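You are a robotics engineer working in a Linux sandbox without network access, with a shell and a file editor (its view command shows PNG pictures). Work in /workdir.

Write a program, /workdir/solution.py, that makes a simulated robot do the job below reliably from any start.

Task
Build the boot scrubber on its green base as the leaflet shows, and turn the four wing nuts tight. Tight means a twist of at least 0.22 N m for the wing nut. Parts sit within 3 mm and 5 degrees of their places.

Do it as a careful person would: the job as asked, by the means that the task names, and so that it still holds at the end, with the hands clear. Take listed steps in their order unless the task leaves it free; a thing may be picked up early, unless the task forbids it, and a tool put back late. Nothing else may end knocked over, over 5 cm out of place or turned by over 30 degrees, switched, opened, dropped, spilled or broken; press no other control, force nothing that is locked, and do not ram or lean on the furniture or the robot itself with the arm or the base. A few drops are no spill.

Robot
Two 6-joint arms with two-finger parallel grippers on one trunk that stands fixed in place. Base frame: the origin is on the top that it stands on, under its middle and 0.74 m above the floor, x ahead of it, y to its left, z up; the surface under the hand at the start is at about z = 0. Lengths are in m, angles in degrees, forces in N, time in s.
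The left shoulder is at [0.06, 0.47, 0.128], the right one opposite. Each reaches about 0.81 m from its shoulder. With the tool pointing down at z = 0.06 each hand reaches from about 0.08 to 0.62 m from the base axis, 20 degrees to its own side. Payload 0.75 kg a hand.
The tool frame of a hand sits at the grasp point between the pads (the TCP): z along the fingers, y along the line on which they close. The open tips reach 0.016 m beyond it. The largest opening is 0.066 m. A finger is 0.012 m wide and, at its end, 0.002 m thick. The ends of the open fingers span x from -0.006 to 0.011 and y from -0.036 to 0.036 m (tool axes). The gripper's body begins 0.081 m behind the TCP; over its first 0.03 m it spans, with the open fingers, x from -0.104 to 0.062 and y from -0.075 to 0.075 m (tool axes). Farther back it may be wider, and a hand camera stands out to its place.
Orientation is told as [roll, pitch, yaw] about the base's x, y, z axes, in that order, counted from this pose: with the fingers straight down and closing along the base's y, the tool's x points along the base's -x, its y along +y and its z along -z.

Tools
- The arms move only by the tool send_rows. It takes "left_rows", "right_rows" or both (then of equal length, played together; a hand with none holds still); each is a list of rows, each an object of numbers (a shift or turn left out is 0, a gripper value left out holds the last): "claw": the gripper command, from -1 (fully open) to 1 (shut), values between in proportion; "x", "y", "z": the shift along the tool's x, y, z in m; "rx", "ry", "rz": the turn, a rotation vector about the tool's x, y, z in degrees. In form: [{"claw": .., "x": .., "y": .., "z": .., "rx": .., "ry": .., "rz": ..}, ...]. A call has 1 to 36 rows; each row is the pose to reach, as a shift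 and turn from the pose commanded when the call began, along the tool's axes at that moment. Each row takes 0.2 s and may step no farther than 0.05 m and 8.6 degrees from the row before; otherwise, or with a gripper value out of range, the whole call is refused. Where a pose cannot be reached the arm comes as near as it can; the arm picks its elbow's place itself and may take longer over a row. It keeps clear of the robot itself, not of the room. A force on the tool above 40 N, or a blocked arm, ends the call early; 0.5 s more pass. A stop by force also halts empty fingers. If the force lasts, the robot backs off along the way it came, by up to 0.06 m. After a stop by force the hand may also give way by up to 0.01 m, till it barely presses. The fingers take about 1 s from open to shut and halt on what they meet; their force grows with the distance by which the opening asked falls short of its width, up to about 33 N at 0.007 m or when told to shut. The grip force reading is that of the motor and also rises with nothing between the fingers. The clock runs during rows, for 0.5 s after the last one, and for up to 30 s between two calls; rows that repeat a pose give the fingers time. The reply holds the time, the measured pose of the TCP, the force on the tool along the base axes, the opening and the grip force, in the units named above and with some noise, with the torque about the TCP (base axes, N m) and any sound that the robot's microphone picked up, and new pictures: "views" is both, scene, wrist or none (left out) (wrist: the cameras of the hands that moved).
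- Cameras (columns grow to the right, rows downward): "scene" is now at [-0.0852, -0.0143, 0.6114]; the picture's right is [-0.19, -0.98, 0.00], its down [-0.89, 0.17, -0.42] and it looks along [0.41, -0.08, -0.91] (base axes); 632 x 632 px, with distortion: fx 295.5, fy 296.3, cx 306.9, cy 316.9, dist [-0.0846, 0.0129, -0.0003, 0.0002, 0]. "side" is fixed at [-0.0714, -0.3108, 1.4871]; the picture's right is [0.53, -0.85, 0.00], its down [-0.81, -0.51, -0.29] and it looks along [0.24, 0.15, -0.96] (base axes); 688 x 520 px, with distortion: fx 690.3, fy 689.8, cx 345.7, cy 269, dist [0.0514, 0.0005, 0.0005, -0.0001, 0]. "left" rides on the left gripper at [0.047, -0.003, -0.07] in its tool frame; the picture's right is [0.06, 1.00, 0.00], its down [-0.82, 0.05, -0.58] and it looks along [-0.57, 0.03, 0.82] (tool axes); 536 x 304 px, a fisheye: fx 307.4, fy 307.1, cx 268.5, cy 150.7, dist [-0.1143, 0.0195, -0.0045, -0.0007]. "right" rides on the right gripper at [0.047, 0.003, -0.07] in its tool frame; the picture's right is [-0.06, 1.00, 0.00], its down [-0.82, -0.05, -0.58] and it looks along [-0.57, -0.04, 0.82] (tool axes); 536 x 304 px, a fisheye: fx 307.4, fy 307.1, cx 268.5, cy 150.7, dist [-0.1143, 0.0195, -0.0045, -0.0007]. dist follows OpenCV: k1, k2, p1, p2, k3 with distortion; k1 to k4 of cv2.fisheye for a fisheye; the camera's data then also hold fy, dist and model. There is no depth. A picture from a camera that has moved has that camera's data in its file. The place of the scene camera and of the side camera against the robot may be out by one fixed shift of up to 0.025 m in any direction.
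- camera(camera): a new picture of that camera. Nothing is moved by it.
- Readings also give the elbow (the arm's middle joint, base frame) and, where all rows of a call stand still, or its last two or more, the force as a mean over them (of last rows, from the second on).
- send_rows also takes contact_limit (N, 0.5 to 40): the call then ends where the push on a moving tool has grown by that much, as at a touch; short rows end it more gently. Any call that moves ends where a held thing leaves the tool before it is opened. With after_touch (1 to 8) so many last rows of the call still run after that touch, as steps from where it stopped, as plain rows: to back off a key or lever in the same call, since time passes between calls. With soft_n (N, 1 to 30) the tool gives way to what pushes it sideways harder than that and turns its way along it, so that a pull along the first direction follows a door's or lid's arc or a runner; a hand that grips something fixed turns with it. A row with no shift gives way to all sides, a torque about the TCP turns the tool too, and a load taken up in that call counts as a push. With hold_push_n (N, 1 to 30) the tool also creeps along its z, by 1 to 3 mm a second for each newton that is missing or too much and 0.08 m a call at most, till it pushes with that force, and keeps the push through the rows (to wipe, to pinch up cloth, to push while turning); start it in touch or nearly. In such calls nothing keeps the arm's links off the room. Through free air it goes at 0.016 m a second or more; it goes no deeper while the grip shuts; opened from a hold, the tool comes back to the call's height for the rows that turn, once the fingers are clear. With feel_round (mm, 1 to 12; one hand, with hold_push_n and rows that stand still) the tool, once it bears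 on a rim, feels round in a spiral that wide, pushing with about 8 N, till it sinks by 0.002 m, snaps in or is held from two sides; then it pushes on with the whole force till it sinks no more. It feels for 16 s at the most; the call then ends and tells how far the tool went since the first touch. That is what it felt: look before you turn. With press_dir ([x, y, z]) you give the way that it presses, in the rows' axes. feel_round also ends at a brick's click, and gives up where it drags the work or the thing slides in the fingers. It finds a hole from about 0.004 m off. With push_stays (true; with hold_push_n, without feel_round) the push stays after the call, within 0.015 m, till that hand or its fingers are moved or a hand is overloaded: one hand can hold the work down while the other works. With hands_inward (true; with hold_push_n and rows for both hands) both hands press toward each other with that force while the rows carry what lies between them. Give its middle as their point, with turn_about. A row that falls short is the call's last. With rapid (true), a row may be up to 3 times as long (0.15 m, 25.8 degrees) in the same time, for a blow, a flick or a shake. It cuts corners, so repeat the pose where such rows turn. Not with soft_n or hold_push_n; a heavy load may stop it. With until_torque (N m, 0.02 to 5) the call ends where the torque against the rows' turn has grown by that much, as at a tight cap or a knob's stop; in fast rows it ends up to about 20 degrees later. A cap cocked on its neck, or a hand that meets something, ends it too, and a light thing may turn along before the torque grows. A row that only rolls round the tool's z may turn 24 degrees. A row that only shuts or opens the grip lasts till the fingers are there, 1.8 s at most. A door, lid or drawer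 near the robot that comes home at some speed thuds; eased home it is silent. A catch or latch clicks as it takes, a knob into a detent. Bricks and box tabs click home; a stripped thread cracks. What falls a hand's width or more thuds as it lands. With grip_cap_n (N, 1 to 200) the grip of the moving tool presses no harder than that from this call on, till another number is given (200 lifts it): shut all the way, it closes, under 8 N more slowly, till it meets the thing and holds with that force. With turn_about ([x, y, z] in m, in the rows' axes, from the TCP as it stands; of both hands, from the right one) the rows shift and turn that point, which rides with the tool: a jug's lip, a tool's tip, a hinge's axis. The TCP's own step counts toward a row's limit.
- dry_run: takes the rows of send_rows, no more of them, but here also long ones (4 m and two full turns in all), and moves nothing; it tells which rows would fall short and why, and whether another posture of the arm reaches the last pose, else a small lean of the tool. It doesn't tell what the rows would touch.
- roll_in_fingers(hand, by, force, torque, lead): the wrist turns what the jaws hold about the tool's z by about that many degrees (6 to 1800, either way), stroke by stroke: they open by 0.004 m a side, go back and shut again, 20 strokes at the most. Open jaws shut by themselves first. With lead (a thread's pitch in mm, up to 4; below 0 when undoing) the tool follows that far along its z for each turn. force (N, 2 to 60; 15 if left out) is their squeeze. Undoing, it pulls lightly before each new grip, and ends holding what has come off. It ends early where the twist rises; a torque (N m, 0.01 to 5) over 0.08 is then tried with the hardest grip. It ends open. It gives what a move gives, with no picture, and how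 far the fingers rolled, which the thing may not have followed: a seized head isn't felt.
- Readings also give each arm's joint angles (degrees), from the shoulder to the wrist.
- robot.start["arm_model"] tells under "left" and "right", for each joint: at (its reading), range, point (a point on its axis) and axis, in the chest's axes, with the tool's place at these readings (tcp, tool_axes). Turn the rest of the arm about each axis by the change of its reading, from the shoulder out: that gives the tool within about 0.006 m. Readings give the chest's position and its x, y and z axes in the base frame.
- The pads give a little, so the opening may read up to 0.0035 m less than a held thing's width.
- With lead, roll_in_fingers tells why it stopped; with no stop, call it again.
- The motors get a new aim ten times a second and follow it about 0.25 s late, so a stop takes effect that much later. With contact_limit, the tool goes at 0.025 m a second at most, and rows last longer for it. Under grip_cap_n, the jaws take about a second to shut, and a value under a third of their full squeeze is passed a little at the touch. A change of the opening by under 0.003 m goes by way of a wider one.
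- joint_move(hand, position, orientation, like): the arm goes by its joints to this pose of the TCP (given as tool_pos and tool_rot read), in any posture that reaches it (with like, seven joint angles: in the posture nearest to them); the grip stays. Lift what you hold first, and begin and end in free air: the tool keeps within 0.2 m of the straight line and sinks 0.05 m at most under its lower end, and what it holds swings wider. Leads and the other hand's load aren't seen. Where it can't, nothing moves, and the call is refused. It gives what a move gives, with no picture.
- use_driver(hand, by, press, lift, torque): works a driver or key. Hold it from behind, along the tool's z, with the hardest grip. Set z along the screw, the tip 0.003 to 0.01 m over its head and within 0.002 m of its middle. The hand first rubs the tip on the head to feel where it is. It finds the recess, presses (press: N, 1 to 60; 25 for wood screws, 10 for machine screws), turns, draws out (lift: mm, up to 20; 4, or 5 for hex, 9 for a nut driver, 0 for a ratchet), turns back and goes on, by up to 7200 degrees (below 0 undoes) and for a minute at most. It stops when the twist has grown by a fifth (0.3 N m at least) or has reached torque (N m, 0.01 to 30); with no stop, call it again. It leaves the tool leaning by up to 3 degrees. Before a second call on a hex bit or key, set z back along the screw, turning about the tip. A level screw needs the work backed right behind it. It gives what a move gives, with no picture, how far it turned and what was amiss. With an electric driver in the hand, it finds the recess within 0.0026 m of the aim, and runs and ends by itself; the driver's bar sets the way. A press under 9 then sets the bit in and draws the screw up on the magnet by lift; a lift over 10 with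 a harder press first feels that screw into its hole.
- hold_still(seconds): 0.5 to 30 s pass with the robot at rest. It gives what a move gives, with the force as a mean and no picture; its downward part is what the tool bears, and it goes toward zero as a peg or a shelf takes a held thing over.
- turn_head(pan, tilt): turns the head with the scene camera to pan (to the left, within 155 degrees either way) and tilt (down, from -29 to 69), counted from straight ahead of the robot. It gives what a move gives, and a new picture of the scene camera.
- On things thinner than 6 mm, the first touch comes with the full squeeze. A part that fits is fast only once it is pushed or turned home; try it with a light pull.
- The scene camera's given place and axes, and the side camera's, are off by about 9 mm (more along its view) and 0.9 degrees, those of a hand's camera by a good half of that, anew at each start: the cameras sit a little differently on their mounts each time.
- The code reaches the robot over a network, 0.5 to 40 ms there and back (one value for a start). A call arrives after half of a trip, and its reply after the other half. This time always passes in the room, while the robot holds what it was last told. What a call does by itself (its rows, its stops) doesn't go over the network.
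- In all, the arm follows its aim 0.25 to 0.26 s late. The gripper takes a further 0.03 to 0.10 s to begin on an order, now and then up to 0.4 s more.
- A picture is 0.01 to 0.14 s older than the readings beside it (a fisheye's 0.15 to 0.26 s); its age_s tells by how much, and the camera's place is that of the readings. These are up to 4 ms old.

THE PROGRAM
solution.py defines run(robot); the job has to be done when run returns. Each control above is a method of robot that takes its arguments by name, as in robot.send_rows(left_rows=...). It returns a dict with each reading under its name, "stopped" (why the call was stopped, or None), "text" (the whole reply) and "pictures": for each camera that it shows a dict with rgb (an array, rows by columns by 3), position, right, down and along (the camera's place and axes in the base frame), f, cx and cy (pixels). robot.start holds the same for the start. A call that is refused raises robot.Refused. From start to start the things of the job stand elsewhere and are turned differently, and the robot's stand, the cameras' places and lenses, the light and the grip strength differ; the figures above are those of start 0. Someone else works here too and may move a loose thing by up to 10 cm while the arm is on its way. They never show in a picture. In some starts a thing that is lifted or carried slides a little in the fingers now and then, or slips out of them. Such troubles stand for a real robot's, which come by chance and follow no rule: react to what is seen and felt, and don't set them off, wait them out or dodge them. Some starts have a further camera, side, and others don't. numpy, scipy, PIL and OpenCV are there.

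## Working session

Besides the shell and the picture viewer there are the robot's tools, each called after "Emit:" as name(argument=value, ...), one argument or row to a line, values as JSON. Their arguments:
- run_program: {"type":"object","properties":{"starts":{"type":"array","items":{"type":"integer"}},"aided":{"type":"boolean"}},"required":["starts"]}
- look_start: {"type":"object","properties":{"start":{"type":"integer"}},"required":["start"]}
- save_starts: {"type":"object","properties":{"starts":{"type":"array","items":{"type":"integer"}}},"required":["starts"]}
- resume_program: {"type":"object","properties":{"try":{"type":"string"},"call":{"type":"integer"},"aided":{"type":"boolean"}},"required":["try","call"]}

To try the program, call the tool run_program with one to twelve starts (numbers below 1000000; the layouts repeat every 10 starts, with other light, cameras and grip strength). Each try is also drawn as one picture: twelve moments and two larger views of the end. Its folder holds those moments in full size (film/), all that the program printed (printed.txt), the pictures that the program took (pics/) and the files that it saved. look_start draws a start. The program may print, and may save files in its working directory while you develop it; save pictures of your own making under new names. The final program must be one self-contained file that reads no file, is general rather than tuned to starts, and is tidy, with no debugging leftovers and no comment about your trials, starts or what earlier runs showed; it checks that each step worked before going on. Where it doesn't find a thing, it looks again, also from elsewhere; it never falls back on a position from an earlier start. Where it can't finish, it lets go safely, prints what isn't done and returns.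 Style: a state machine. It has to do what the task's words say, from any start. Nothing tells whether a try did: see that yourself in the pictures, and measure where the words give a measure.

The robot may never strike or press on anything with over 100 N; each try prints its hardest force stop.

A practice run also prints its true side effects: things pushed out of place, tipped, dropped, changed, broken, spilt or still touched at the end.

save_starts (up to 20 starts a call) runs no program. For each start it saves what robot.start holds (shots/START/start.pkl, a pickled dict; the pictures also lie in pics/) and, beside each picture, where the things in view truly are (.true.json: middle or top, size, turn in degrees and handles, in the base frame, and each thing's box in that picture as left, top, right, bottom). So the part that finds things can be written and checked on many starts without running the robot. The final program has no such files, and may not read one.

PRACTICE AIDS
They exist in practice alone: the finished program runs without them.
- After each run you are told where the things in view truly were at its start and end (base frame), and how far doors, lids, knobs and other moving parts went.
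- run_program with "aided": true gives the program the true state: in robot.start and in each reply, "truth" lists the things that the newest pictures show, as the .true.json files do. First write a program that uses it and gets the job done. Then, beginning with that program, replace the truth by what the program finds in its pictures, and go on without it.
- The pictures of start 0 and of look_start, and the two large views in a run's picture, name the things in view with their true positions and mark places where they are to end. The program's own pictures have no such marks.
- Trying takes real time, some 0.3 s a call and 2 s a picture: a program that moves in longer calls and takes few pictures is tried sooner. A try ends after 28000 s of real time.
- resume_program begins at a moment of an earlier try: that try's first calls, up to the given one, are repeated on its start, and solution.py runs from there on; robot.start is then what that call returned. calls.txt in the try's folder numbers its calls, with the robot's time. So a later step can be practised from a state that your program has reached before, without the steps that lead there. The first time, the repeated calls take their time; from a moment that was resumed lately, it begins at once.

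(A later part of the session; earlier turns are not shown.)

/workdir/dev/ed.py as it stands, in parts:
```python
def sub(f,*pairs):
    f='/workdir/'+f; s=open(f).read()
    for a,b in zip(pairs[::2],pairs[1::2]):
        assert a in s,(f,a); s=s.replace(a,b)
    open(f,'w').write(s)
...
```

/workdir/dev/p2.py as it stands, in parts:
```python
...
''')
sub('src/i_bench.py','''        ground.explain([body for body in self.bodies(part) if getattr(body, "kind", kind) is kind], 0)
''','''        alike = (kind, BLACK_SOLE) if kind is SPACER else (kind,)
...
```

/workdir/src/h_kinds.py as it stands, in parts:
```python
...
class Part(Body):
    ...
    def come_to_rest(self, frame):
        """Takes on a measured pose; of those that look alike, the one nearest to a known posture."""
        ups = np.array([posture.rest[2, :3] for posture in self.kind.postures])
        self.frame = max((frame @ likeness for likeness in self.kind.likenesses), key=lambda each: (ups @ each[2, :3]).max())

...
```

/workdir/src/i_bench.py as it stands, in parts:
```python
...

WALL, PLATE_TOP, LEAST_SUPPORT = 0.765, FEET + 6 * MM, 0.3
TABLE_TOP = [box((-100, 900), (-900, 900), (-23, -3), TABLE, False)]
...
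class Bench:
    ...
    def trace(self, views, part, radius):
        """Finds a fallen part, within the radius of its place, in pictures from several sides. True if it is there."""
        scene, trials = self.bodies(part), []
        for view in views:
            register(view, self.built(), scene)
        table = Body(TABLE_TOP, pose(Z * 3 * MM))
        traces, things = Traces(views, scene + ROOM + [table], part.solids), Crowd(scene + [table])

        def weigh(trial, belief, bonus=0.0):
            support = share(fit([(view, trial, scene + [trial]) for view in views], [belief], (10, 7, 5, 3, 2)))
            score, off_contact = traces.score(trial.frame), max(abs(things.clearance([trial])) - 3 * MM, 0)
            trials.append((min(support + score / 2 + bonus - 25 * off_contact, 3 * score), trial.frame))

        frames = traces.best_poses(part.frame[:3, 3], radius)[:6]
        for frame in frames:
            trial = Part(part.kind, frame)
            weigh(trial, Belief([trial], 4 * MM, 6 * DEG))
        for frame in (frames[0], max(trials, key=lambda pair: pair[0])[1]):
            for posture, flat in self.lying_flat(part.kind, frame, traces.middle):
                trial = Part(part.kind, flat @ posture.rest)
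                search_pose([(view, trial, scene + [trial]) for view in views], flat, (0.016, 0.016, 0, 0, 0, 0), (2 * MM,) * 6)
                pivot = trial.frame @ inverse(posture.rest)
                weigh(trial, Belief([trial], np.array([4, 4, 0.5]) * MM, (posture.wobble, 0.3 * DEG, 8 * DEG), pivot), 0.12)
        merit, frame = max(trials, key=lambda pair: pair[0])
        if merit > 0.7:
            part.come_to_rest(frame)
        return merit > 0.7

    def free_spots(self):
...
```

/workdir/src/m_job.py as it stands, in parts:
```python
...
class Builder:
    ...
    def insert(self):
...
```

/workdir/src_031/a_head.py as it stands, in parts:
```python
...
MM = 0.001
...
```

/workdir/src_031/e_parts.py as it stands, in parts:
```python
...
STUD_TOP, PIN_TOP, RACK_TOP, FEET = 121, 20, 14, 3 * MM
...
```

```bash
cd /workdir; cat src/m_job.py
```

```text
# ---------------------------------------------------------------- the job, as a state machine

MOST_SETBACKS, MOST_TRIES, MOST_STROKES = 9, 6, 26
PITCH, TIGHT, OVER_STRIP, AROUND_NUT = 1.25 * MM, 0.38, 2.5 * MM, 0.054


class Builder:
    """Each state is a method that does one step, checks it and returns the next state.

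    get_ready -> choose -> inspect -> grasp -> bring -> align -> insert -> lower -> verify -> count_in -> choose
    A wing nut goes insert -> start_nut -> run_down <-> tighten -> verify.
    A part that no arm can take straight to its seat goes grasp -> lay_down, or inspect -> slide.
    With no part in sight, choose -> search. A Setback leads to recover -> review, and from there by
    look_at_seat back into the step or to choose; after too many, to give_up. All ends in finish -> report."""

    def __init__(self, robot):
        self.cell = Cell(robot)
        self.bench, self.arms, self.planner = self.cell.bench, self.cell.arms, Planner(self.cell)
        self.ready, self.move, self.surveyed_for = False, None, None
        self.watching = self.shaken = False
        self.setbacks = self.searches = self.detours = self.tries = 0
        self.nut_grip, self.running_torques = None, []

    def run(self):
        state = self.get_ready
        while state:
            state = self.advance(state)

    def advance(self, state):
        try:
            return state()
        except (Setback, self.cell.robot.Refused, ValueError) as setback:
            print("setback in %s: %s" % (state.__name__, setback))
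            self.setbacks += 1
            if state == self.finish:
                return self.report
            return self.recover if self.setbacks < MOST_SETBACKS else self.give_up

    # -- getting ready and choosing

    def get_ready(self):
        cell, bench = self.cell, self.bench
        for arm in self.arms:
            cell.park(arm, self.setbacks % 2)
            if arm.finger_sighting is None and not cell.sight_fingers(arm):
                raise Setback("the fingers were not seen")
        views = [cell.head_view(pan + 7 * self.setbacks * (-1) ** self.setbacks) for pan in (0, *SIDE_PANS)]
        if not bench.find_base(views[0]):
            raise Setback("the base was not found")
        seen = inverse(bench.base.frame) @ views[0].frame
        bench.learn_head(views[0])
        for view in views[1:]:
            bench.place_head(view)
        bench.find_leaflet(views)
        for arm in self.arms:
            if not cell.calibrate(arm):
                raise Setback("the %s arm could not be calibrated" % arm.side)
        cell.adjust()
        views[0].frame, bench.leaflet = bench.base.frame @ seen, []
        bench.learn_head(views[0])
        self.ready, self.setbacks = True, 0
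        return self.choose

    def wanted_kinds(self):
        """The kinds of part that the leaflet's present step still needs."""
        wanted = ([kind for kind in step if self.bench.free_seats(kind)] for step in STEPS)
        return next(filter(None, wanted), [])

    def choose(self):
        kinds = self.wanted_kinds()
        for arm in self.arms:
            arm.correct()
        if not kinds:
            return self.finish
        if self.shaken:
            return self.review
        if kinds[0] not in (self.surveyed_for or ()):
            self.cell.survey()
            self.surveyed_for = kinds
        self.detours += 1
        if self.detours > 12:
            self.detours = 0
            raise Setback("no part gets to its seat")
        self.move = self.planner.best_move([part for kind in kinds for part in self.bench.loose(kind)], self.arms)
        if self.move is None:
            return self.search
        return self.take() if self.move.part.astray else self.inspect

    def take(self):
        return self.grasp if self.move.pull is None else self.slide

    def search(self):
        """Looks for parts from other places: with the arms parked elsewhere, then with the hands' cameras."""
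        bench, kinds = self.bench, self.wanted_kinds()
        parts = [part for kind in kinds for part in bench.loose(kind)]
        self.searches, self.detours = self.searches + (not self.cell.patches), 0
        if self.searches % 4 == 1:
            self.cell.survey(1)
        elif self.searches % 4 == 2:
            bench.upset.update(kinds)
            for part in parts:
                self.hunt(part)
            for kind in [kind for kind in kinds if len(bench.loose(kind)) < len(bench.free_seats(kind))]:
                bench.parts.append(Part(kind, bench.base.frame))
                self.hunt(bench.parts[-1])
        elif self.searches % 4 == 3:
            for part in parts:
                bench.rule_out(part)
            self.cell.comb_table(kinds)
        else:
            bench.ruled_out.clear()
            self.planner.failed_grips.clear()
            raise Setback("no %s is found that can be taken" % kinds[0].name)
        return self.choose

    def hunt(self, part):
        """Looks from several sides for a part that may lie in any way near its place, or forgets it."""
        part.astray = True
        views = self.cell.views_around(part.frame[:3, 3])
        if len(views) < 2 or not self.bench.trace(views, part, 0.17):
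            self.bench.parts.remove(part)

    # -- taking a part

    def inspect(self):
        """Measures the chosen part with the hand that is to take it."""
        arm, part, other = self.move.arm, self.move.part, self.cell.other(self.move.arm)
        distances = (0.16, 0.2, 0.25, 0.32) if len(part.kind.holes) == 1 else (0.2, 0.25, 0.3, 0.35, 0.42)
        if Crowd(other.bodies()).clearance([part], 0.25) < 0.25:
            self.cell.park(other)
        tried, views = [], []
        while len(tried) < 2:
            if self.cell.go_and_see(arm, part, self.bench.bodies(), distances, (48, 62, 76), other.bodies(),
                                    part.frame @ self.move.grip.tool, tried=tried):
                views.append(arm.look())
                if self.bench.pinpoint(views[-1], part):
                    self.move = self.planner.best_move([part], [arm], self.move.clearing)
                    if self.move is None or self.move.part is not part:
                        return self.choose
                    return self.take()
                tried.append(arm.tool)
            elif self.cell.is_parked(other):
                break
            else:
                self.cell.park(other)
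        self.bench.rule_out(part)
        if part.kind in self.bench.upset:
            self.bench.parts.append(Part(part.kind, part.frame))
            self.hunt(self.bench.parts[-1])
        if part.kind is NUT and views:
            self.bench.take_stock(views[:1], whole_table=False)
        else:
            self.surveyed_for = None
        return self.choose

    def grasp(self):
        arm, part, grip = self.move.arm, self.move.part, self.move.grip
        self.cell.travel(arm, backed_off(part.frame @ self.move.entry), self.move.opening)
        found = self.bench.still_there(arm.look(), part)
        tool = part.frame @ self.move.entry
        self.planner.failed_grips.append(tool)
        if not found:
            raise Setback("the %s has been moved" % part.kind.name)
        arm.glide(backed_off(tool, 0.04), 0.05)
        arm.settle(backed_off(tool, 0.04), PAD[None], 1.5 * MM)
        if arm.glide(backed_off(tool, 0.005), 0.03, contact_limit=20):
            raise Setback("the fingers met something")
        arm.glide(tool, 0.015)
        if arm.miss(tool, PAD[None]) < 5 * MM and arm.settle(tool, PAD[None], 0.9 * MM, 3) > 2.6 * MM:
            arm.settle(tool, PAD[None], 2.6 * MM, 3)
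        if arm.miss(tool, PAD[None]) > 2.6 * MM:
            raise Setback("the fingers did not get down")
        if not -min(4.5 * MM, 0.6 * grip.width) < arm.set_opening(0) - grip.width < 2.5 * MM:
            raise Setback("the fingers did not close on the " + part.kind.name)
        self.planner.failed_grips.pop()
        self.cell.held[arm] = part, self.pinched(inverse(arm.tool) @ part.frame)
        arm.load, self.tries, self.watching = part.kind.mass, 0, False
        if self.move.seat is not None and self.threaded():
            return self.lower
        if part.astray:
            part.astray = False
            self.cell.withdraw(arm)
        else:
            self.cell.lift_off(arm)
        self.check_hold()
        return self.lay_down if self.move.seat is None else self.bring

    def pinched(self, in_hand):
        """The nearest pose that flat fingers allow the held part: it can only slide and rock between them."""
        slip = gap(pose(-PAD) @ in_hand @ self.move.grip.tool @ pose(PAD), pose())
        slip *= (1, 0, 1, 0, 1, self.move.part.kind is NUT)
        return pose(PAD) @ nudged(pose(), slip) @ pose(-PAD) @ inverse(self.move.grip.tool)

    def check_hold(self):
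        if self.move.arm.opening < EMPTY or not self.move.arm.shut or self.move.arm not in self.cell.held:
            raise Setback("the %s has slipped out" % self.move.part.kind.name)

    def tool_for(self, height):
        """The tool's pose that has the held part at the given height over its target."""
        arm = self.move.arm
        tool = raised(self.move.target, height) @ inverse(self.cell.held[arm][1])
        return arm.leaned(tool) if self.move.part.kind is NUT else tool

    def follow_hand(self):
        """Notes where the held part is now; returns its step from the target."""
        part, in_hand = self.cell.held[self.move.arm]
        part.frame = self.move.arm.tool @ in_hand
        return gap(part.frame, self.move.target)

    def let_go(self, opening):
        arm = self.move.arm
        del self.cell.held[arm]
        self.move.part.frame = self.move.target
        arm.set_opening(opening)
        arm.load = 0.0

    def lay_down(self):
        arm, part, grip = self.move.arm, self.move.part, self.move.grip
        rescued = grip in part.kind.rescues
        self.planner.failed_grips.append(self.tool_for(0))
        self.cell.travel(arm, self.tool_for(0.06))
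        self.planner.failed_grips.pop()
        self.check_hold()
        if not arm.glide(self.tool_for(0.005), 0.03, free=False, contact_limit=20):
            arm.glide(self.tool_for(0 if rescued else -MM), 0.015, free=False)
        self.let_go(grip.width + 7 * MM if rescued else grip.opening)
        if not part.upright:
            sideways = pose(-0.025 * unit(arm.tool[:3, 2] * (1, 1, 0.2))) @ arm.tool
            if arm.reaches(sideways, 0):
                arm.glide(sideways, 0.02, free=False)
        part.frame = flattened(part.frame)
        arm.glide(backed_off(arm.tool, 0.055), 0.06)
        return self.choose

    def slide(self):
        """Sets the shut fingers behind the part and slides it along."""
        arm, part = self.move.arm, self.move.part
        tool = part.frame @ self.move.entry
        self.planner.failed_grips.append(tool)
        self.cell.travel(arm, raised(tool, 0.04), 0.0)
        arm.glide(raised(tool, 0.015), 0.03)
        arm.settle(raised(tool, 0.015), PAD[None], 2 * MM)
        arm.glide(tool, 0.015, free=False, contact_limit=15)
        arm.glide(pose(self.move.pull) @ tool, 0.025, free=False, contact_limit=20)
        arm.glide(raised(arm.tool, 0.05), 0.05)
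        part.frame, self.surveyed_for = self.move.target, None
        if part.astray:
            self.hunt(part)
        return self.choose

    # -- setting a part on its pegs

    def peg_top(self):
        """The height over its seat at which the held part meets the pegs."""
        return self.move.part.kind.peg + self.bench.base.frame[2, 3] - self.move.target[2, 3]

    def bring(self):
        """Carries the part to well above its seat, and has the other hand's camera watch the place."""
        arm, part, target = self.move.arm, self.move.part, self.move.target
        lever = norm(carry(self.cell.held[arm][1], Body(part.solids, pose()).corners()) - PAD).max()
        high = self.tool_for(self.planner.hover_height(part.kind, target) + 1.3 * lever * SLIP)
        inward = unit((SHOULDERS[arm.side] - high[:3, 3]) * (1, 1, 0))
        stages = [pose(inward * distance) @ high for distance in np.arange(0, 0.1, 0.01)]
        self.cell.travel(arm, next((stage for margin in (5, 2, 0) for stage in stages
                                    if arm.reaches(stage, margin * DEG)), high))
        self.check_hold()
        self.follow_hand()
        twists = np.arange(0, 360, 45) * DEG if part.kind is NUT else [0]
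        way = [body for tool in (self.tool_for(0), self.tool_for(self.peg_top()), arm.tool) if arm.reaches(tool, 0)
               for twist in twists
               for body in arm.bodies(joints_for(arm.side, tool) + np.eye(6)[5] * twist, WIDE_OPEN)[2:]]
        other = self.cell.other(arm)
        self.watching = self.cell.go_and_see(other, part, self.bench.bodies() + arm.bodies(),
                                             (0.2, 0.25, 0.3, 0.36, 0.44), (22, 33, 44), way + [part],
                                             also=Body(part.solids, target).corners())
        if not self.watching:
            self.cell.park(other)
        return self.align

    def look_at_work(self):
        """Pictures of the work from both hands, each with the things that it may show."""
        arm = self.move.arm
        views = [arm.look()] + ([self.cell.other(arm).look()] if self.watching else [])
        return list(zip(views, [self.bench.bodies(), self.bench.bodies() + arm.bodies()]))

    def landmarks(self):
        """The base, and what has been put on it in the leaflet's present step and the one before."""
        step = [self.move.part.kind in kinds for kinds in STEPS].index(True)
        recent = sum(STEPS[max(step - 1, 0):step + 1], ())
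        return [self.bench.base] + [part for part in self.bench.seated() if part.kind in recent]

    def slid_poses(self, sightings, pad, search):
        """Where the held part may be: first where it is believed, then where it seems to have slid."""
        part = self.move.part
        guesses, long = [part.frame], len(part.kind.holes) > 1
        if search and part.kind is NUT:
            search_pose(sightings, pad, (0.005, 0, 0.004, 0, 12 * DEG, 40 * DEG), (MM, 1, MM, 1, 4 * DEG, 4 * DEG))
        elif search and not long:
            search_pose(sightings, pad, (0.008, 0, 0.008, 0, 18 * DEG, 0), (1.2 * MM, 1, 1.2 * MM, 1, 3 * DEG, 1))
        elif search:
            search_pose(sightings, pose(pad[:3, 3], part.frame[:3, :3]), (0, 0, 0.01, 0, 22 * DEG, 0),
                        (1, 1, 0.7 * MM, 1, 0.5 * DEG, 1))
        guesses += [part.frame] * search
        for part.frame in guesses[:] if long else ():
            search_along(sightings, 0.02)
            guesses.append(part.frame)
        return [guess for i, guess in enumerate(guesses) if not any(np.allclose(guess, old) for old in guesses[:i])]

    def measure_held(self, search=False):
        """Measures the held part against the base with both hands' cameras; returns how well it fits."""
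< truncated lines 311-344 >
        return share(seen)

    def align(self):
        arm, part = self.move.arm, self.move.part
        self.tries += 1
        if self.tries > MOST_TRIES:
            raise Setback("the %s does not go on" % part.kind.name)
        if self.measure_held(search=True) < 0.33:
            raise Setback("the %s is not seen in the fingers" % part.kind.name)
        way = [self.tool_for(height) for height in (0, self.peg_top() + 0.01)]
        if self.planner.hand_room(arm, Crowd(self.cell.obstacles(arm)), way, arm.opening) < -2.5 * MM:
            raise Setback("the %s has slid too far in the fingers" % part.kind.name)
        level = self.tool_for(self.follow_hand()[2])
        if arm.reaches(level):
            arm.glide(level, 0.04)
        arm.glide(way[1], 0.04)
        self.measure_held(search=True)
        return self.insert

    def threaded(self):
        """Whether all the part's holes are believed to be on their pegs, below the tops."""
        part = self.move.part
        miss = carry(part.frame, part.kind.holes) - carry(raised(self.move.target, self.peg_top()), part.kind.holes)
        return miss[:, 2].max() < -2.5 * MM and norm(miss[:, :2]).max() < 3.5 * MM

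    def on_pegs(self):
        self.measure_held()
        return self.threaded()

    def feel_around(self, height, radius):
        """Rubs the part over the pegs in a spiral, so that the soft arm drops it in where it fits."""
        arm, tool, centre = self.move.arm, self.tool_for(height), raised(self.move.target, height)
        lever = abs(self.move.part.kind.holes).max() or np.inf
        steps = [radius * np.sin(angle / 8) ** 0.7
                 * np.array([np.cos(angle), np.sin(angle), 0, 0, 0, 0.7 * np.sin(0.6 * angle) / lever])
                 for angle in np.linspace(0, 8 * np.pi, 34, endpoint=False)] + [np.zeros(6)] * 2
        arm.play([joints_for(arm.side, nudged(centre, step) @ inverse(centre) @ tool) for step in steps], free=False)

    def insert(self):
        arm, part, top = self.move.arm, self.move.part, self.peg_top()
        onward = self.start_nut if part.kind is NUT else self.lower
        arm.glide(self.tool_for(top + 0.005), 0.015)
        arm.glide(self.tool_for(top + 0.002), 0.01)
        arm.settle(self.tool_for(top + 0.002), carry(self.cell.held[arm][1], part.kind.holes), 0.8 * MM, 3)
        arm.glide(self.tool_for(top - 0.0055), 0.008, free=False)
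        if self.on_pegs():
            return onward
        self.feel_around(top - 0.005, (3 + 1.5 * ((self.tries - 1) // 2)) * MM)
        arm.glide(self.tool_for(top - 0.006), 0.008, free=False)
        if self.on_pegs() or part.kind is NUT:
            return onward
        arm.glide(self.tool_for(top + 0.012), 0.02, free=False)
        return self.align

    def lower(self):
        arm, part = self.move.arm, self.move.part
        for low_enough in np.array([4, 4, 6, 9]) * MM:
            if not arm.glide(self.tool_for(0.003), 0.03, free=False, contact_limit=20):
                arm.glide(self.tool_for(-0.0015), 0.01, free=False)
            self.measure_held()
            height = (carry(part.frame, part.kind.holes) - self.move.target[:3, 3])[:, 2]
            if height.max() < low_enough:
                self.let_go(self.planner.widest_release(arm, self.move.grip))
                return self.verify
            self.feel_around(max(height.mean() - 0.004, -0.001), 1.5 * MM)
        raise Setback("the %s stuck on its way down" % part.kind.name)

    # -- screwing a wing nut on

    def sweep(self, angle, drop, step, **options):
        """Turns the hand clockwise about the stud, from the pose `nut_grip` on, while it sinks by `drop`."""
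        arm, axis = self.move.arm, pose(self.move.target[:3, 3])
        tools = [axis @ flat_pose(0, 0, -drop * part, -angle * part) @ inverse(axis) @ self.nut_grip
                 for part in np.linspace(0, 1, int(abs(angle) / step) + 2)[1:]]
        self.nut_grip = tools[-1]
        return arm.play([joints_for(arm.side, arm.leaned(tool)) for tool in tools], free=False, **options)

    def grip_on_stud(self, height):
        """The pose that holds the nut as it is turned now, with its foot at the given height over the strip."""
        nut = self.move.arm.tool @ self.cell.held[self.move.arm][1]
        spot = self.move.target[:3, 3] + Z * (height + OVER_STRIP)
        return flat_pose(*spot, yaw_of(nut)) @ self.move.grip.tool

    def start_nut(self):
        """Gives the nut its first turn under a light push, and tries it with a light pull."""
        arm, top = self.move.arm, self.peg_top()
        depth = (4 + 1.5 * min(self.tries, 3)) * MM
        self.nut_grip = raised(self.move.target, top - depth) @ inverse(self.cell.held[arm][1])
        jammed = self.sweep(LAST_TWIST - arm.reading[5], PITCH, 7.5 * DEG, until_torque=0.25)
        before = arm.tool
        for pull, give in ((0.006, 2.8 * MM), (0.02, 0.012)):
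            if arm.glide(raised(before, pull), 0.01, free=False, contact_limit=30):
                raise Setback("the wing nut has jammed")
            if arm.tool[2, 3] - before[2, 3] < give and not jammed:
                arm.glide(before, 0.01, free=False)
                self.nut_grip, self.running_torques = self.grip_on_stud(top - 0.005), []
                self.cell.held[arm], self.move.engaged = (self.move.part, inverse(self.move.grip.tool)), True
                return self.run_down
        arm.swing([joints_for(arm.side, self.tool_for(top + 0.014))])
        return self.align

    def return_to_nut(self):
        """Brings the open fingers back around a nut that sits on its stud."""
        arm, nut, grip = self.move.arm, self.move.part, self.move.grip
        height = max(nut.frame[2, 3] - self.move.target[2, 3], 0) + OVER_STRIP
        tools = [flat_pose(*self.move.target[:3, 3] + Z * height, yaw_of(nut.frame) + half) @ grip.tool
                 for half in (0, np.pi)]
        self.nut_grip = min(tools, key=lambda tool: abs(joints_for(arm.side, arm.leaned(tool))[5] - 70 * DEG))
        self.cell.travel(arm, arm.leaned(raised(self.nut_grip, 0.035)), AROUND_NUT)
        view = arm.look()
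        register(view, self.landmarks() + [nut], self.bench.bodies())
        arm.correct(view.frame @ inverse(arm.mount))
        self.cell.held[arm], self.running_torques, self.watching = (nut, inverse(grip.tool)), [], False
        return self.run_down

    def twist_torque(self):
        return self.move.arm.reply[self.move.arm.side + "_wrist_torque"][2]

    def regrip_nut(self, angle):
        """Lets go of the nut, turns the hand by the angle above it and shuts again. Returns the opening."""
        arm = self.move.arm
        arm.set_opening(AROUND_NUT)
        self.nut_grip = raised(self.nut_grip, 0.016)
        arm.glide(arm.leaned(self.nut_grip), 0.05, free=False)
        self.sweep(angle, 0, 20 * DEG, rapid=True)
        self.nut_grip = raised(self.nut_grip, -0.016)
        tool = arm.leaned(self.nut_grip)
        if arm.glide(tool, 0.025, contact_limit=20):
            raise Setback("the fingers met something")
        for _ in range(2):
            miss = carry(arm.tool, PAD) - carry(tool, PAD)
            if (norm(miss[:2]) < 2 * MM and miss[2] < 1.5 * MM) or arm.glide(tool, 0.01, contact_limit=15):
                break
        return arm.set_opening(0)

    def take_hub(self):
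        """Grips the nut's hub half a turn back; again lower if the fingers miss it, or across if they meet its wings."""
        angle, lowest = -np.pi, self.grip_on_stud(-2 * MM)[2, 3]
        for _ in range(4):
            excess = self.regrip_nut(angle) - self.move.grip.width
            if -4.5 * MM < excess < 4 * MM:
                return
            if excess > 0:
                angle = np.pi / 2 if self.move.arm.reading[5] < -45 * DEG else -np.pi / 2
            else:
                angle, self.nut_grip = 0, raised(self.nut_grip, max(-2 * MM, lowest - self.nut_grip[2, 3]))
        raise Setback("the fingers did not close on the wing nut")

    def run_down(self):
        """Turns the nut on, stroke by stroke, till it resists."""
        arm, grip = self.move.arm, self.move.grip
        while len(self.running_torques) < MOST_STROKES:
            self.take_hub()
            height = (self.nut_grip @ inverse(grip.tool) - self.move.target)[2, 3] - OVER_STRIP
            angle = 90 * DEG - arm.reading[5]
            drop = np.clip(PITCH * angle / (2 * np.pi), 0, max(height, 0))
            stopped = self.sweep(angle, drop, 7 * DEG, until_torque=0.2)
            self.running_torques.append(self.twist_torque())
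            self.move.part.frame = raised(self.nut_grip, -OVER_STRIP) @ inverse(grip.tool)
            if stopped:
                self.nut_grip = self.grip_on_stud(max(height - drop, 0))
                return self.tighten
        raise Setback("the wing nut turns without getting tight")

    def tighten(self):
        """Turns on in small steps till the torque stands well above what the wrist's friction shows."""
        arm, start = self.move.arm, self.move.arm.reading[5]
        friction = np.clip(np.median(self.running_torques), 0.08, 0.2)
        while arm.reading[5] < min(start + 70 * DEG, LAST_TWIST):
            self.sweep(3.5 * DEG, 0, 1.3 * DEG)
            if self.twist_torque() > friction + TIGHT:
                arm.send([arm.aim] * 3)
                if self.twist_torque() > friction + TIGHT - 0.05:
                    self.let_go(0.05)
                    return self.verify
            if arm.reading[5] < joints_for(arm.side, arm.leaned(self.nut_grip))[5] - arm.offsets[5] - 15 * DEG:
                raise Setback("the wrist does not follow")
        return self.run_down

    # -- checking, recovering and ending

    def verify(self):
        """Draws the hand back and sees that the part lies in its seat."""
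        arm, part, target = self.move.arm, self.move.part, self.move.target
        clear = raised(arm.tool, self.planner.hover_height(part.kind, target) + 0.01)
        arm.glide(clear if arm.reaches(clear) else arm.leaned(clear), 0.05)
        sights = self.look_at_work()
        for view, scene in sights:
            register(view, self.landmarks(), scene)
        sightings = [(view, part, scene) for view, scene in sights]
        if part.kind is NUT:
            search_pose(sightings, target, (MM, MM, 0.004, 0, 0, 90 * DEG), (MM, MM, MM, 1, 1, 4 * DEG))
        beliefs = [Belief([part], 2 * MM, 1.5 * DEG), *(Belief([view], 0.8 * MM, 0.2 * DEG) for view, _ in sights)]
        sightings += [(view, body, scene) for view, scene in sights for body in self.landmarks()]
        support = fit(sightings, beliefs, (5, 3, 2))
        miss = carry(part.frame, part.kind.holes) - carry(target, part.kind.holes)
        if share(support[:len(sights)]) < 0.25 or max(norm(miss[:, :2]).max(), miss[:, 2].max()) > 4.5 * MM:
            raise Setback("the %s is not seen in its seat" % part.kind.name)
        return self.count_in

    def count_in(self):
        part = self.move.part
        part.seat, part.frame = self.move.seat, self.move.target
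        if part.kind is NUT:
            part.solids, self.shaken = SPUN_NUT, True
        self.cell.patches = []
        self.setbacks = self.searches = self.detours = 0
        return self.choose

    def recover(self):
        """Frees the hands, puts down what one of them holds, and has the bench looked at anew."""
        self.surveyed_for = None
        for arm in self.arms:
            if arm in self.cell.held and self.move.engaged:
                del self.cell.held[arm]
                arm.set_opening(AROUND_NUT)
            self.cell.withdraw(arm)
        if not self.ready:
            return self.get_ready
        self.shaken = True
        if self.setbacks > 1:
            self.bench.upset.update(self.wanted_kinds())
        for arm, (part, _) in self.cell.held.items():
            spot = self.planner.spot_for(arm, part, self.move.grip, onward=False)
            if spot is None:
                raise Setback("there is no place for the " + part.kind.name)
            self.move = Move(arm, part, self.move.grip, spot)
            self.cell.held[arm] = part, inverse(self.move.grip.tool)
            return self.lay_down
        return self.choose

    def review(self):
        """After a setback, finds the base anew and sees what has become of the part that was being moved."""
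        move, start = self.move, self.bench.base.frame
        self.cell.follow_base(self.setbacks // 3 % 2)
        self.shaken = False
        if move and move.part.seat is None and move.part in self.bench.parts:
            if move.seat is not None and (move.engaged or norm(move.part.frame[:2, 3] - move.target[:2, 3]) < 0.02):
                move.target = self.bench.base.frame @ inverse(start) @ move.target
                return self.look_at_seat
            if move.part.astray:
                self.hunt(move.part)
        self.move = None
        return self.choose

    def look_at_seat(self):
        """Sees whether a part that has left the fingers over its seat is on its pegs, and goes on from there."""
        arm, part, target = self.move.arm, self.move.part, self.move.target
        self.cell.park(self.cell.other(arm))
        ghost = Body(part.solids, raised(target, self.peg_top()))
        found = (self.cell.go_and_see(arm, Body(part.solids, target), self.bench.bodies(part), (0.16, 0.2, 0.25, 0.32),
                                      (35, 48, 62), [ghost], also=ghost.corners())
                 and self.bench.find_on_pegs(arm.look(), part, target))
        if not (found or (self.move.engaged and self.setbacks < 4)):
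            self.move = None
            self.hunt(part)
            return self.choose
        part.astray, self.move.engaged = False, part.kind is NUT
        if part.kind is NUT:
            return self.return_to_nut
        if (carry(part.frame, part.kind.holes) - target[:3, 3])[:, 2].max() > 3 * MM:
            return self.grasp
        return self.count_in

    def give_up(self):
        """Lets go of a part that could not be put down in a free place, as low as it can be brought."""
        for arm in list(self.cell.held):
            del self.cell.held[arm]
            low = raised(arm.tool, PAD[2] - arm.tool[2, 3])
            if arm.reaches(low):
                arm.glide(low, 0.03, free=False, contact_limit=15)
            arm.set_opening(arm.opening + 0.012)
        return self.finish

    def finish(self):
        for arm in self.arms:
            self.cell.withdraw(arm)
        for arm in self.arms:
            self.cell.park(arm)
        return self.report

    def report(self):
        left = ["%d x %s" % (len(self.bench.free_seats(kind)), kind.name)
                for step in STEPS for kind in step if self.bench.free_seats(kind)]
        print("not done: " + ", ".join(left) if left else "the boot scrubber is built and its wing nuts are tight")


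def run(robot):
    Builder(robot).run()
```

```bash
cd /workdir; cat dev/t74.py dev/t76.py dev/t77.py dev/t78.py dev/e16.py
```

```text
from rec import *
def fresh(run,xy,yaw=0):
    b=Builder(FakeRobot()); B=b.bench; B.base=Body(BASE,flat_pose(*xy,FEET,yaw*DEG))
    for a in b.arms: a.reading=joints_for(a.side,b.cell.rest_pose(a))
    return b
def seat(B,kind,i):
    p=Part(kind,B.seat_frame(kind,i)); p.seat=i; B.parts.append(p)
def views_of(b,run,calls):
    P=pics_of(run)[0]; B=b.bench; out=[]
    for c in calls:
        side=os.path.basename(P[c])[:-4].split('_')[1]; v=View(load_pic(P[c])); arm=b.arms[side=='right']; start=v.given; best=(0,None)
        steps=[np.zeros(6),*np.r_[np.eye(6),-np.eye(6)]*np.repeat([0.015,4*DEG],3)]
        for s in steps:
            v.frame=nudged(B.base.frame,s)@inverse(B.base.frame)@start; v.screens=finger_bodies(v.frame@inverse(arm.mount),WIDE_OPEN)
            sup=share(fit([(v,x,B.bodies()) for x in B.built()],[Belief([v]+v.screens,0.03,5*DEG)],(14,10,6,4,3,2)))
            if sup>best[0]: best=sup,v.frame
        v.frame=best[1]; v.screens=finger_bodies(v.frame@inverse(arm.mount),WIDE_OPEN); print(c,side,'%.2f'%best[0]); out.append(v)
    return out
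if __name__=='__main__':
    run='030_start92'; b=fresh(run,(0.315,-0.05)); B=b.bench
    seat(B,RED_SOLE,0); seat(B,RED_SOLE,1); seat(B,BLACK_SOLE,1)
    V=views_of(b,run,(247,249,251,257))
    p=Part(BLACK_SOLE,flat_pose(0.315,-0.119,0,0)); p.astray=True; B.parts.append(p)
    print(B.trace(V,p,0.17),p.frame, gap(p.frame,B.seat_frame(BLACK_SOLE,0))/(MM,MM,MM,DEG,DEG,DEG))
    pickle.dump(p.frame,open('/tmp/stray92.pkl','wb'))
    cv2.imwrite('/workdir/v/a.jpg',np.vstack([np.hstack([draw(v,[p],B.bodies(),1.5) for v in V[i:i+2]]) for i in (0,2)]))
    for arm in b.arms:
        crowd=Crowd(b.cell.obstacles(arm,p))
        R=sorted(((b.planner.hand_room(arm,crowd,[p.frame@g.tool,backed_off(p.frame@g.tool)],g.opening),carry(g.tool,PAD)*1e3,g.tilt/DEG) for g in p.grips),key=lambda r:-r[0])[:4]
        print(arm.side,R)
from t75 import *
K={k.name:k for k in SEARCH_ORDER}
def cases(i):
    for name,n,xy,f in pickle.load(open('/workdir/dev/drops%s.pkl'%i,'rb')):
        b=staged(K[name],n,xy); p=Part(K[name],f); p.come_to_rest(f); p.astray=True; b.bench.parts.append(p); yield b,p
if __name__=='__main__':
    R={}; bad=[]; t=time.time()
    for j,(b,p) in enumerate(cases(sys.argv[1])):
        P=b.planner; tg=[b.bench.seat_frame(p.kind,s) for s in b.bench.free_seats(p.kind)]
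        if any(norm((carry(p.frame@s,p.kind.holes)-carry(x,p.kind.holes))[:,:2]).max()<0.004 for x in tg for s in p.kind.turns): r='.'
        else: r='D' if P.direct([p],b.arms) else 'R' if P.relay([p],b.arms) else 's' if P.squeeze_in([p],b.arms) else '-'
        R.setdefault(p.kind.name,[]).append(r)
        if r=='-': bad.append((j,p.kind.name[:8],(carry(inverse(b.bench.base.frame),p.frame[:3,3])*1e3).round(),p.frame[2,:3].round(2),round(yaw_of(p.frame)/DEG)))
    for k,v in R.items(): print(k,''.join(v))
    for x in bad: print(*x)
    print(time.time()-t)
from rec import *
K={k.name:k for k in SEARCH_ORDER}
def load_hunt(f):
    S=pickle.load(open(f,'rb')); B=Bench(); B.base=Body(BASE,S['base']); B.leaflet=[Body(LEAFLET,x) for x in S['leaf']]; B.racks=[Body(RACK,x) for x in S['racks']]
    for n,x,s in S['parts']:
        p=Part(K[n],x); p.seat=s; B.parts.append(p); p.solids=SPUN_NUT if s is not None and p.kind is NUT else p.solids
    p=Part(K[S['part'][0]],S['part'][1]); p.astray=True; B.parts.append(p); V=[]
    SOL=[FINGERS[-1],FINGERS[1],ARM_FOOT,*ARM_LINKS,PALM]
    for d,sc in S['views']:
        v=View(d); v.screens=[Body(SOL[i],x) for i,x in sc]; V.append(v)
    return B,V,p,S['radius']
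if __name__=='__main__':
    ims=[]
    for f in ('031_start1003/hunt_427','031_start1000/hunt_637','031_start1015/hunt_435'):
        B,V,p,r=load_hunt('/workdir/runs/%s.pkl'%f); ims+=[PAL[v.labels] for v in (V+V)[:3]]
    ims[-1]=PAL[View(load_pic(pics_of('031_start1015')[0][445])).labels]
    cv2.imwrite('/workdir/v/a.jpg',np.vstack([np.hstack(ims[i:i+3]) for i in (0,3,6)]))
from t77 import *
if __name__=='__main__':
    for f in sorted(glob.glob('/workdir/runs/%s*/hunt_*.pkl'%sys.argv[2]))[int(sys.argv[1])::2]:
        B,V,p,r=load_hunt(f); box={}
        def tr(fr,ev,arg):
            if ev=='return' and fr.f_code.co_name=='trace': box.update(fr.f_locals)
        sys.setprofile(tr); ok=B.trace(V,p,r); sys.setprofile(None)
        T=box['trials']; i=int(np.argmax([t[0] for t in T])); fr=T[i][1]; c=carry(fr,p.solids[0].middle)
        print(re.findall(r'start(\d+)',f)[0],re.findall(r'hunt_(\d+)',f)[0],p.kind.name[:6],len(V),'free %.2f flat %.2f'%(max(t[0] for t in T[:6]),max(t[0] for t in T[6:])),(c*1e3).round(),fr[2,:3].round(1),'cl %.0f'%(box['things'].clearance([Part(p.kind,fr)])*1e3),'' if ok else 'FAIL',flush=True)
from dbg import *
PLANS=[['sole','sole','spacer'],['bar','spacer','strip'],['sole','side','strip'],['spacer','side','nut'],['sole','bar','side'],['spacer','strip','nut']]
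def run(robot):
    import re,zlib
    seed=zlib.crc32(np.asarray(robot.start['pictures']['scene']['rgb']).tobytes()); rng=np.random.default_rng(seed)
    plan=list(PLANS[seed%6]); log('PLAN',plan); travel=Cell.travel; pending=[]; fails=[0]
    def dropping(cell,arm,tool,opening=None):
        word=arm in cell.held and sys._getframe(1).f_code.co_name=='bring' and not pending and [w for w in plan if w in cell.held[arm][0].kind.name]
        if word:
            kind=cell.held[arm][0].kind; n=len(cell.bench.seated())
            if (n>=2 if word[0]=='sole' else word[0]=='nut' or rng.random()<0.6 or len(cell.bench.free_seats(kind))==1):
                plan.remove(word[0]); route=cell.route(arm,joints_for(arm.side,tool))
                if route:
                    pts=np.array([arm.joints,*route]); s=np.r_[0,np.cumsum([norm(gap(tool_pose(arm.side,a),tool_pose(arm.side,b))[:3]) for a,b in zip(pts,pts[1:])])]
                    d0=s[-1]-rng.uniform(0.0,0.07); stop=np.array([np.interp(d0,s,pts[:,j]) for j in range(6)])
                    arm.swing([p for p,d in zip(pts[1:],s[1:]) if d<d0]+[stop])
                    log('DROP',word[0],(arm.tool[:3,3]*1e3).round(),'from base',(carry(inverse(cell.bench.base.frame),arm.tool[:3,3])*1e3).round())
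                    arm.set_opening(arm.opening+0.006); arm.set_opening(0); arm.shut=False; pending.append(n)
                    raise Setback('dropped on purpose')
        return travel(cell,arm,tool,opening)
    Cell.travel=dropping
    def until(b,name):
        if pending and name=='choose' and len(b.bench.seated())>pending[0] and not b.bench.strays(): pending.clear(); log('RECOVERED'); print('recovered',NOW[0])
        if name=='search' and b.searches%4==2: log('GIVE UP at comb'); print('harness stop: comb'); return True
        if name=='run_down' and pending and not plan: log('RECOVERED'); print('recovered nut'); return True
        return name=='choose' and (NOW[0]>2300 or not (plan or pending) or NOW[0]>1950 and not pending)
    drive(robot,None,until)
wrap_log(Planner,'squeeze_in',lambda P,r,parts,arms:parts and log('  SQUEEZE',r and ((gap(inverse(r.grip.tool@pose(PAD))@r.entry@pose(PAD),pose())*SC).round(),round(r.opening*1e3),(carry(r.grip.tool,PAD)*1e3).round())))
```

```bash
cd /workdir; python3 - <<'E'
import sys; sys.path.insert(0,'dev')
from ed import *
sub('src/i_bench.py','''        if merit > 0.7:
            part.come_to_rest(frame)
        return merit > 0.7
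''','''        if merit > LEAST_MERIT:
            part.come_to_rest(frame)
        return merit > LEAST_MERIT
''','WALL, PLATE_TOP, LEAST_SUPPORT = 0.765, FEET + 6 * MM, 0.3','WALL, PLATE_TOP, LEAST_SUPPORT, LEAST_MERIT = 0.765, FEET + 6 * MM, 0.3, 0.58')
E
cd dev; python3 mk.py; python3 lint.py; awk 'length>125{print FILENAME": "FNR": "length}' ../src/*.py; cat rec.py | head -60
```

```text
undefined set()
used once []
attrs once []
lines 2632 longest 128 over 125: 5
['            print("setback in %s: %s" % (state.__name__, setback))', '        print("not done: " + ", ".join(left) if left else "the boot scrubber is built and its wing nuts are tight")']
../src/f_search.py: 151: 127
../src/h_kinds.py: 96: 128
../src/i_bench.py: 202: 127
../src/i_bench.py: 226: 128
../src/k_plan.py: 185: 127
from lib import *
import re,types
START=pickle.load(open('/workdir/shots/0/start.pkl','rb')) if os.path.exists('/workdir/shots/0/start.pkl') else pickle.load(open(sorted(glob.glob('/workdir/shots/*/start.pkl'))[0],'rb'))
class FakeRobot:
    start=START
    class Refused(Exception): pass
def builder_at(run,call):
    """a Builder with the last saved state before the call"""
    fs=sorted((int(re.findall(r'\d+',os.path.basename(f))[0]),f) for f in glob.glob('/workdir/runs/%s/state_*.pkl'%run))
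    f=[f for n,f in fs if n<=call][-1]; S=pickle.load(open(f,'rb')); b=Builder(FakeRobot()); B=b.bench
    for a,s in zip(b.arms,S['arms']): a.calibration,a.mount,a.trim,a.finger_sighting,a.base_sightings=s
    M=pickle.load(open('/workdir/runs/%s/moves.pkl'%run,'rb')) if os.path.exists('/workdir/runs/%s/moves.pkl'%run) else []
    for a in b.arms:
        first=[m for m in M if m[0]==a.side]
        if first and first[0][1][0]<40:
            a.lens=View(load_pic('/workdir/runs/%s/pics/000_%s.png'%(run,a.side))); a.given_mount=inverse(tool_pose(a.side,first[0][1][2]))@a.lens.given
    B.base=Body(BASE,S['base']); B.leaflet=[Body(LEAFLET,f) for f in S['leaf']]; B.head_shift,B.head_turn=S['head']; B.parts=[]
    for n,f,seat in S['parts']:
        p=Part([k for k in SEARCH_ORDER if k.name==n][0],f); p.seat=seat; B.parts.append(p); p.solids=globals().get('SPUN_NUT',p.solids) if seat is not None and p.kind is NUT else p.solids
    B.racks=[Body(RACK,flattened(f)) for f in S.get('racks',[])]; B.unexplained=S.get('unexplained',B.unexplained); B.upset={k for k in SEARCH_ORDER if k.name in S.get('upset',[])}
    return b
_P={}
def view_at(b,run,call,opening=WIDE_OPEN):
    if run not in _P: _P[run]=pics_of(run)[0]
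    f=_P[run][call]; side=os.path.basename(f)[:-4].split('_')[1]; v=View(load_pic(f))
    if side=='scene':
        b.bench.place_head(v); return v,None
    arm=b.arms[side=='right']; arm.reading=joints_for(side,v.given@inverse(arm.given_mount)); arm.opening=opening
    v.frame,v.screens=arm.tool@arm.mount,finger_bodies(arm.tool,opening); return v,arm
def loglines(run):
    for l in open('/workdir/runs/%s/log.txt'%run):
        m=re.match(r'\[(\d+) (\d+) c\d+\] (.*)',l)
        if m: yield int(m[1]),int(m[2]),m[3]
def nums(s): return [float(x) for x in re.findall(r'-?\d+\.?\d*(?:e-?\d+)?',s)]
```

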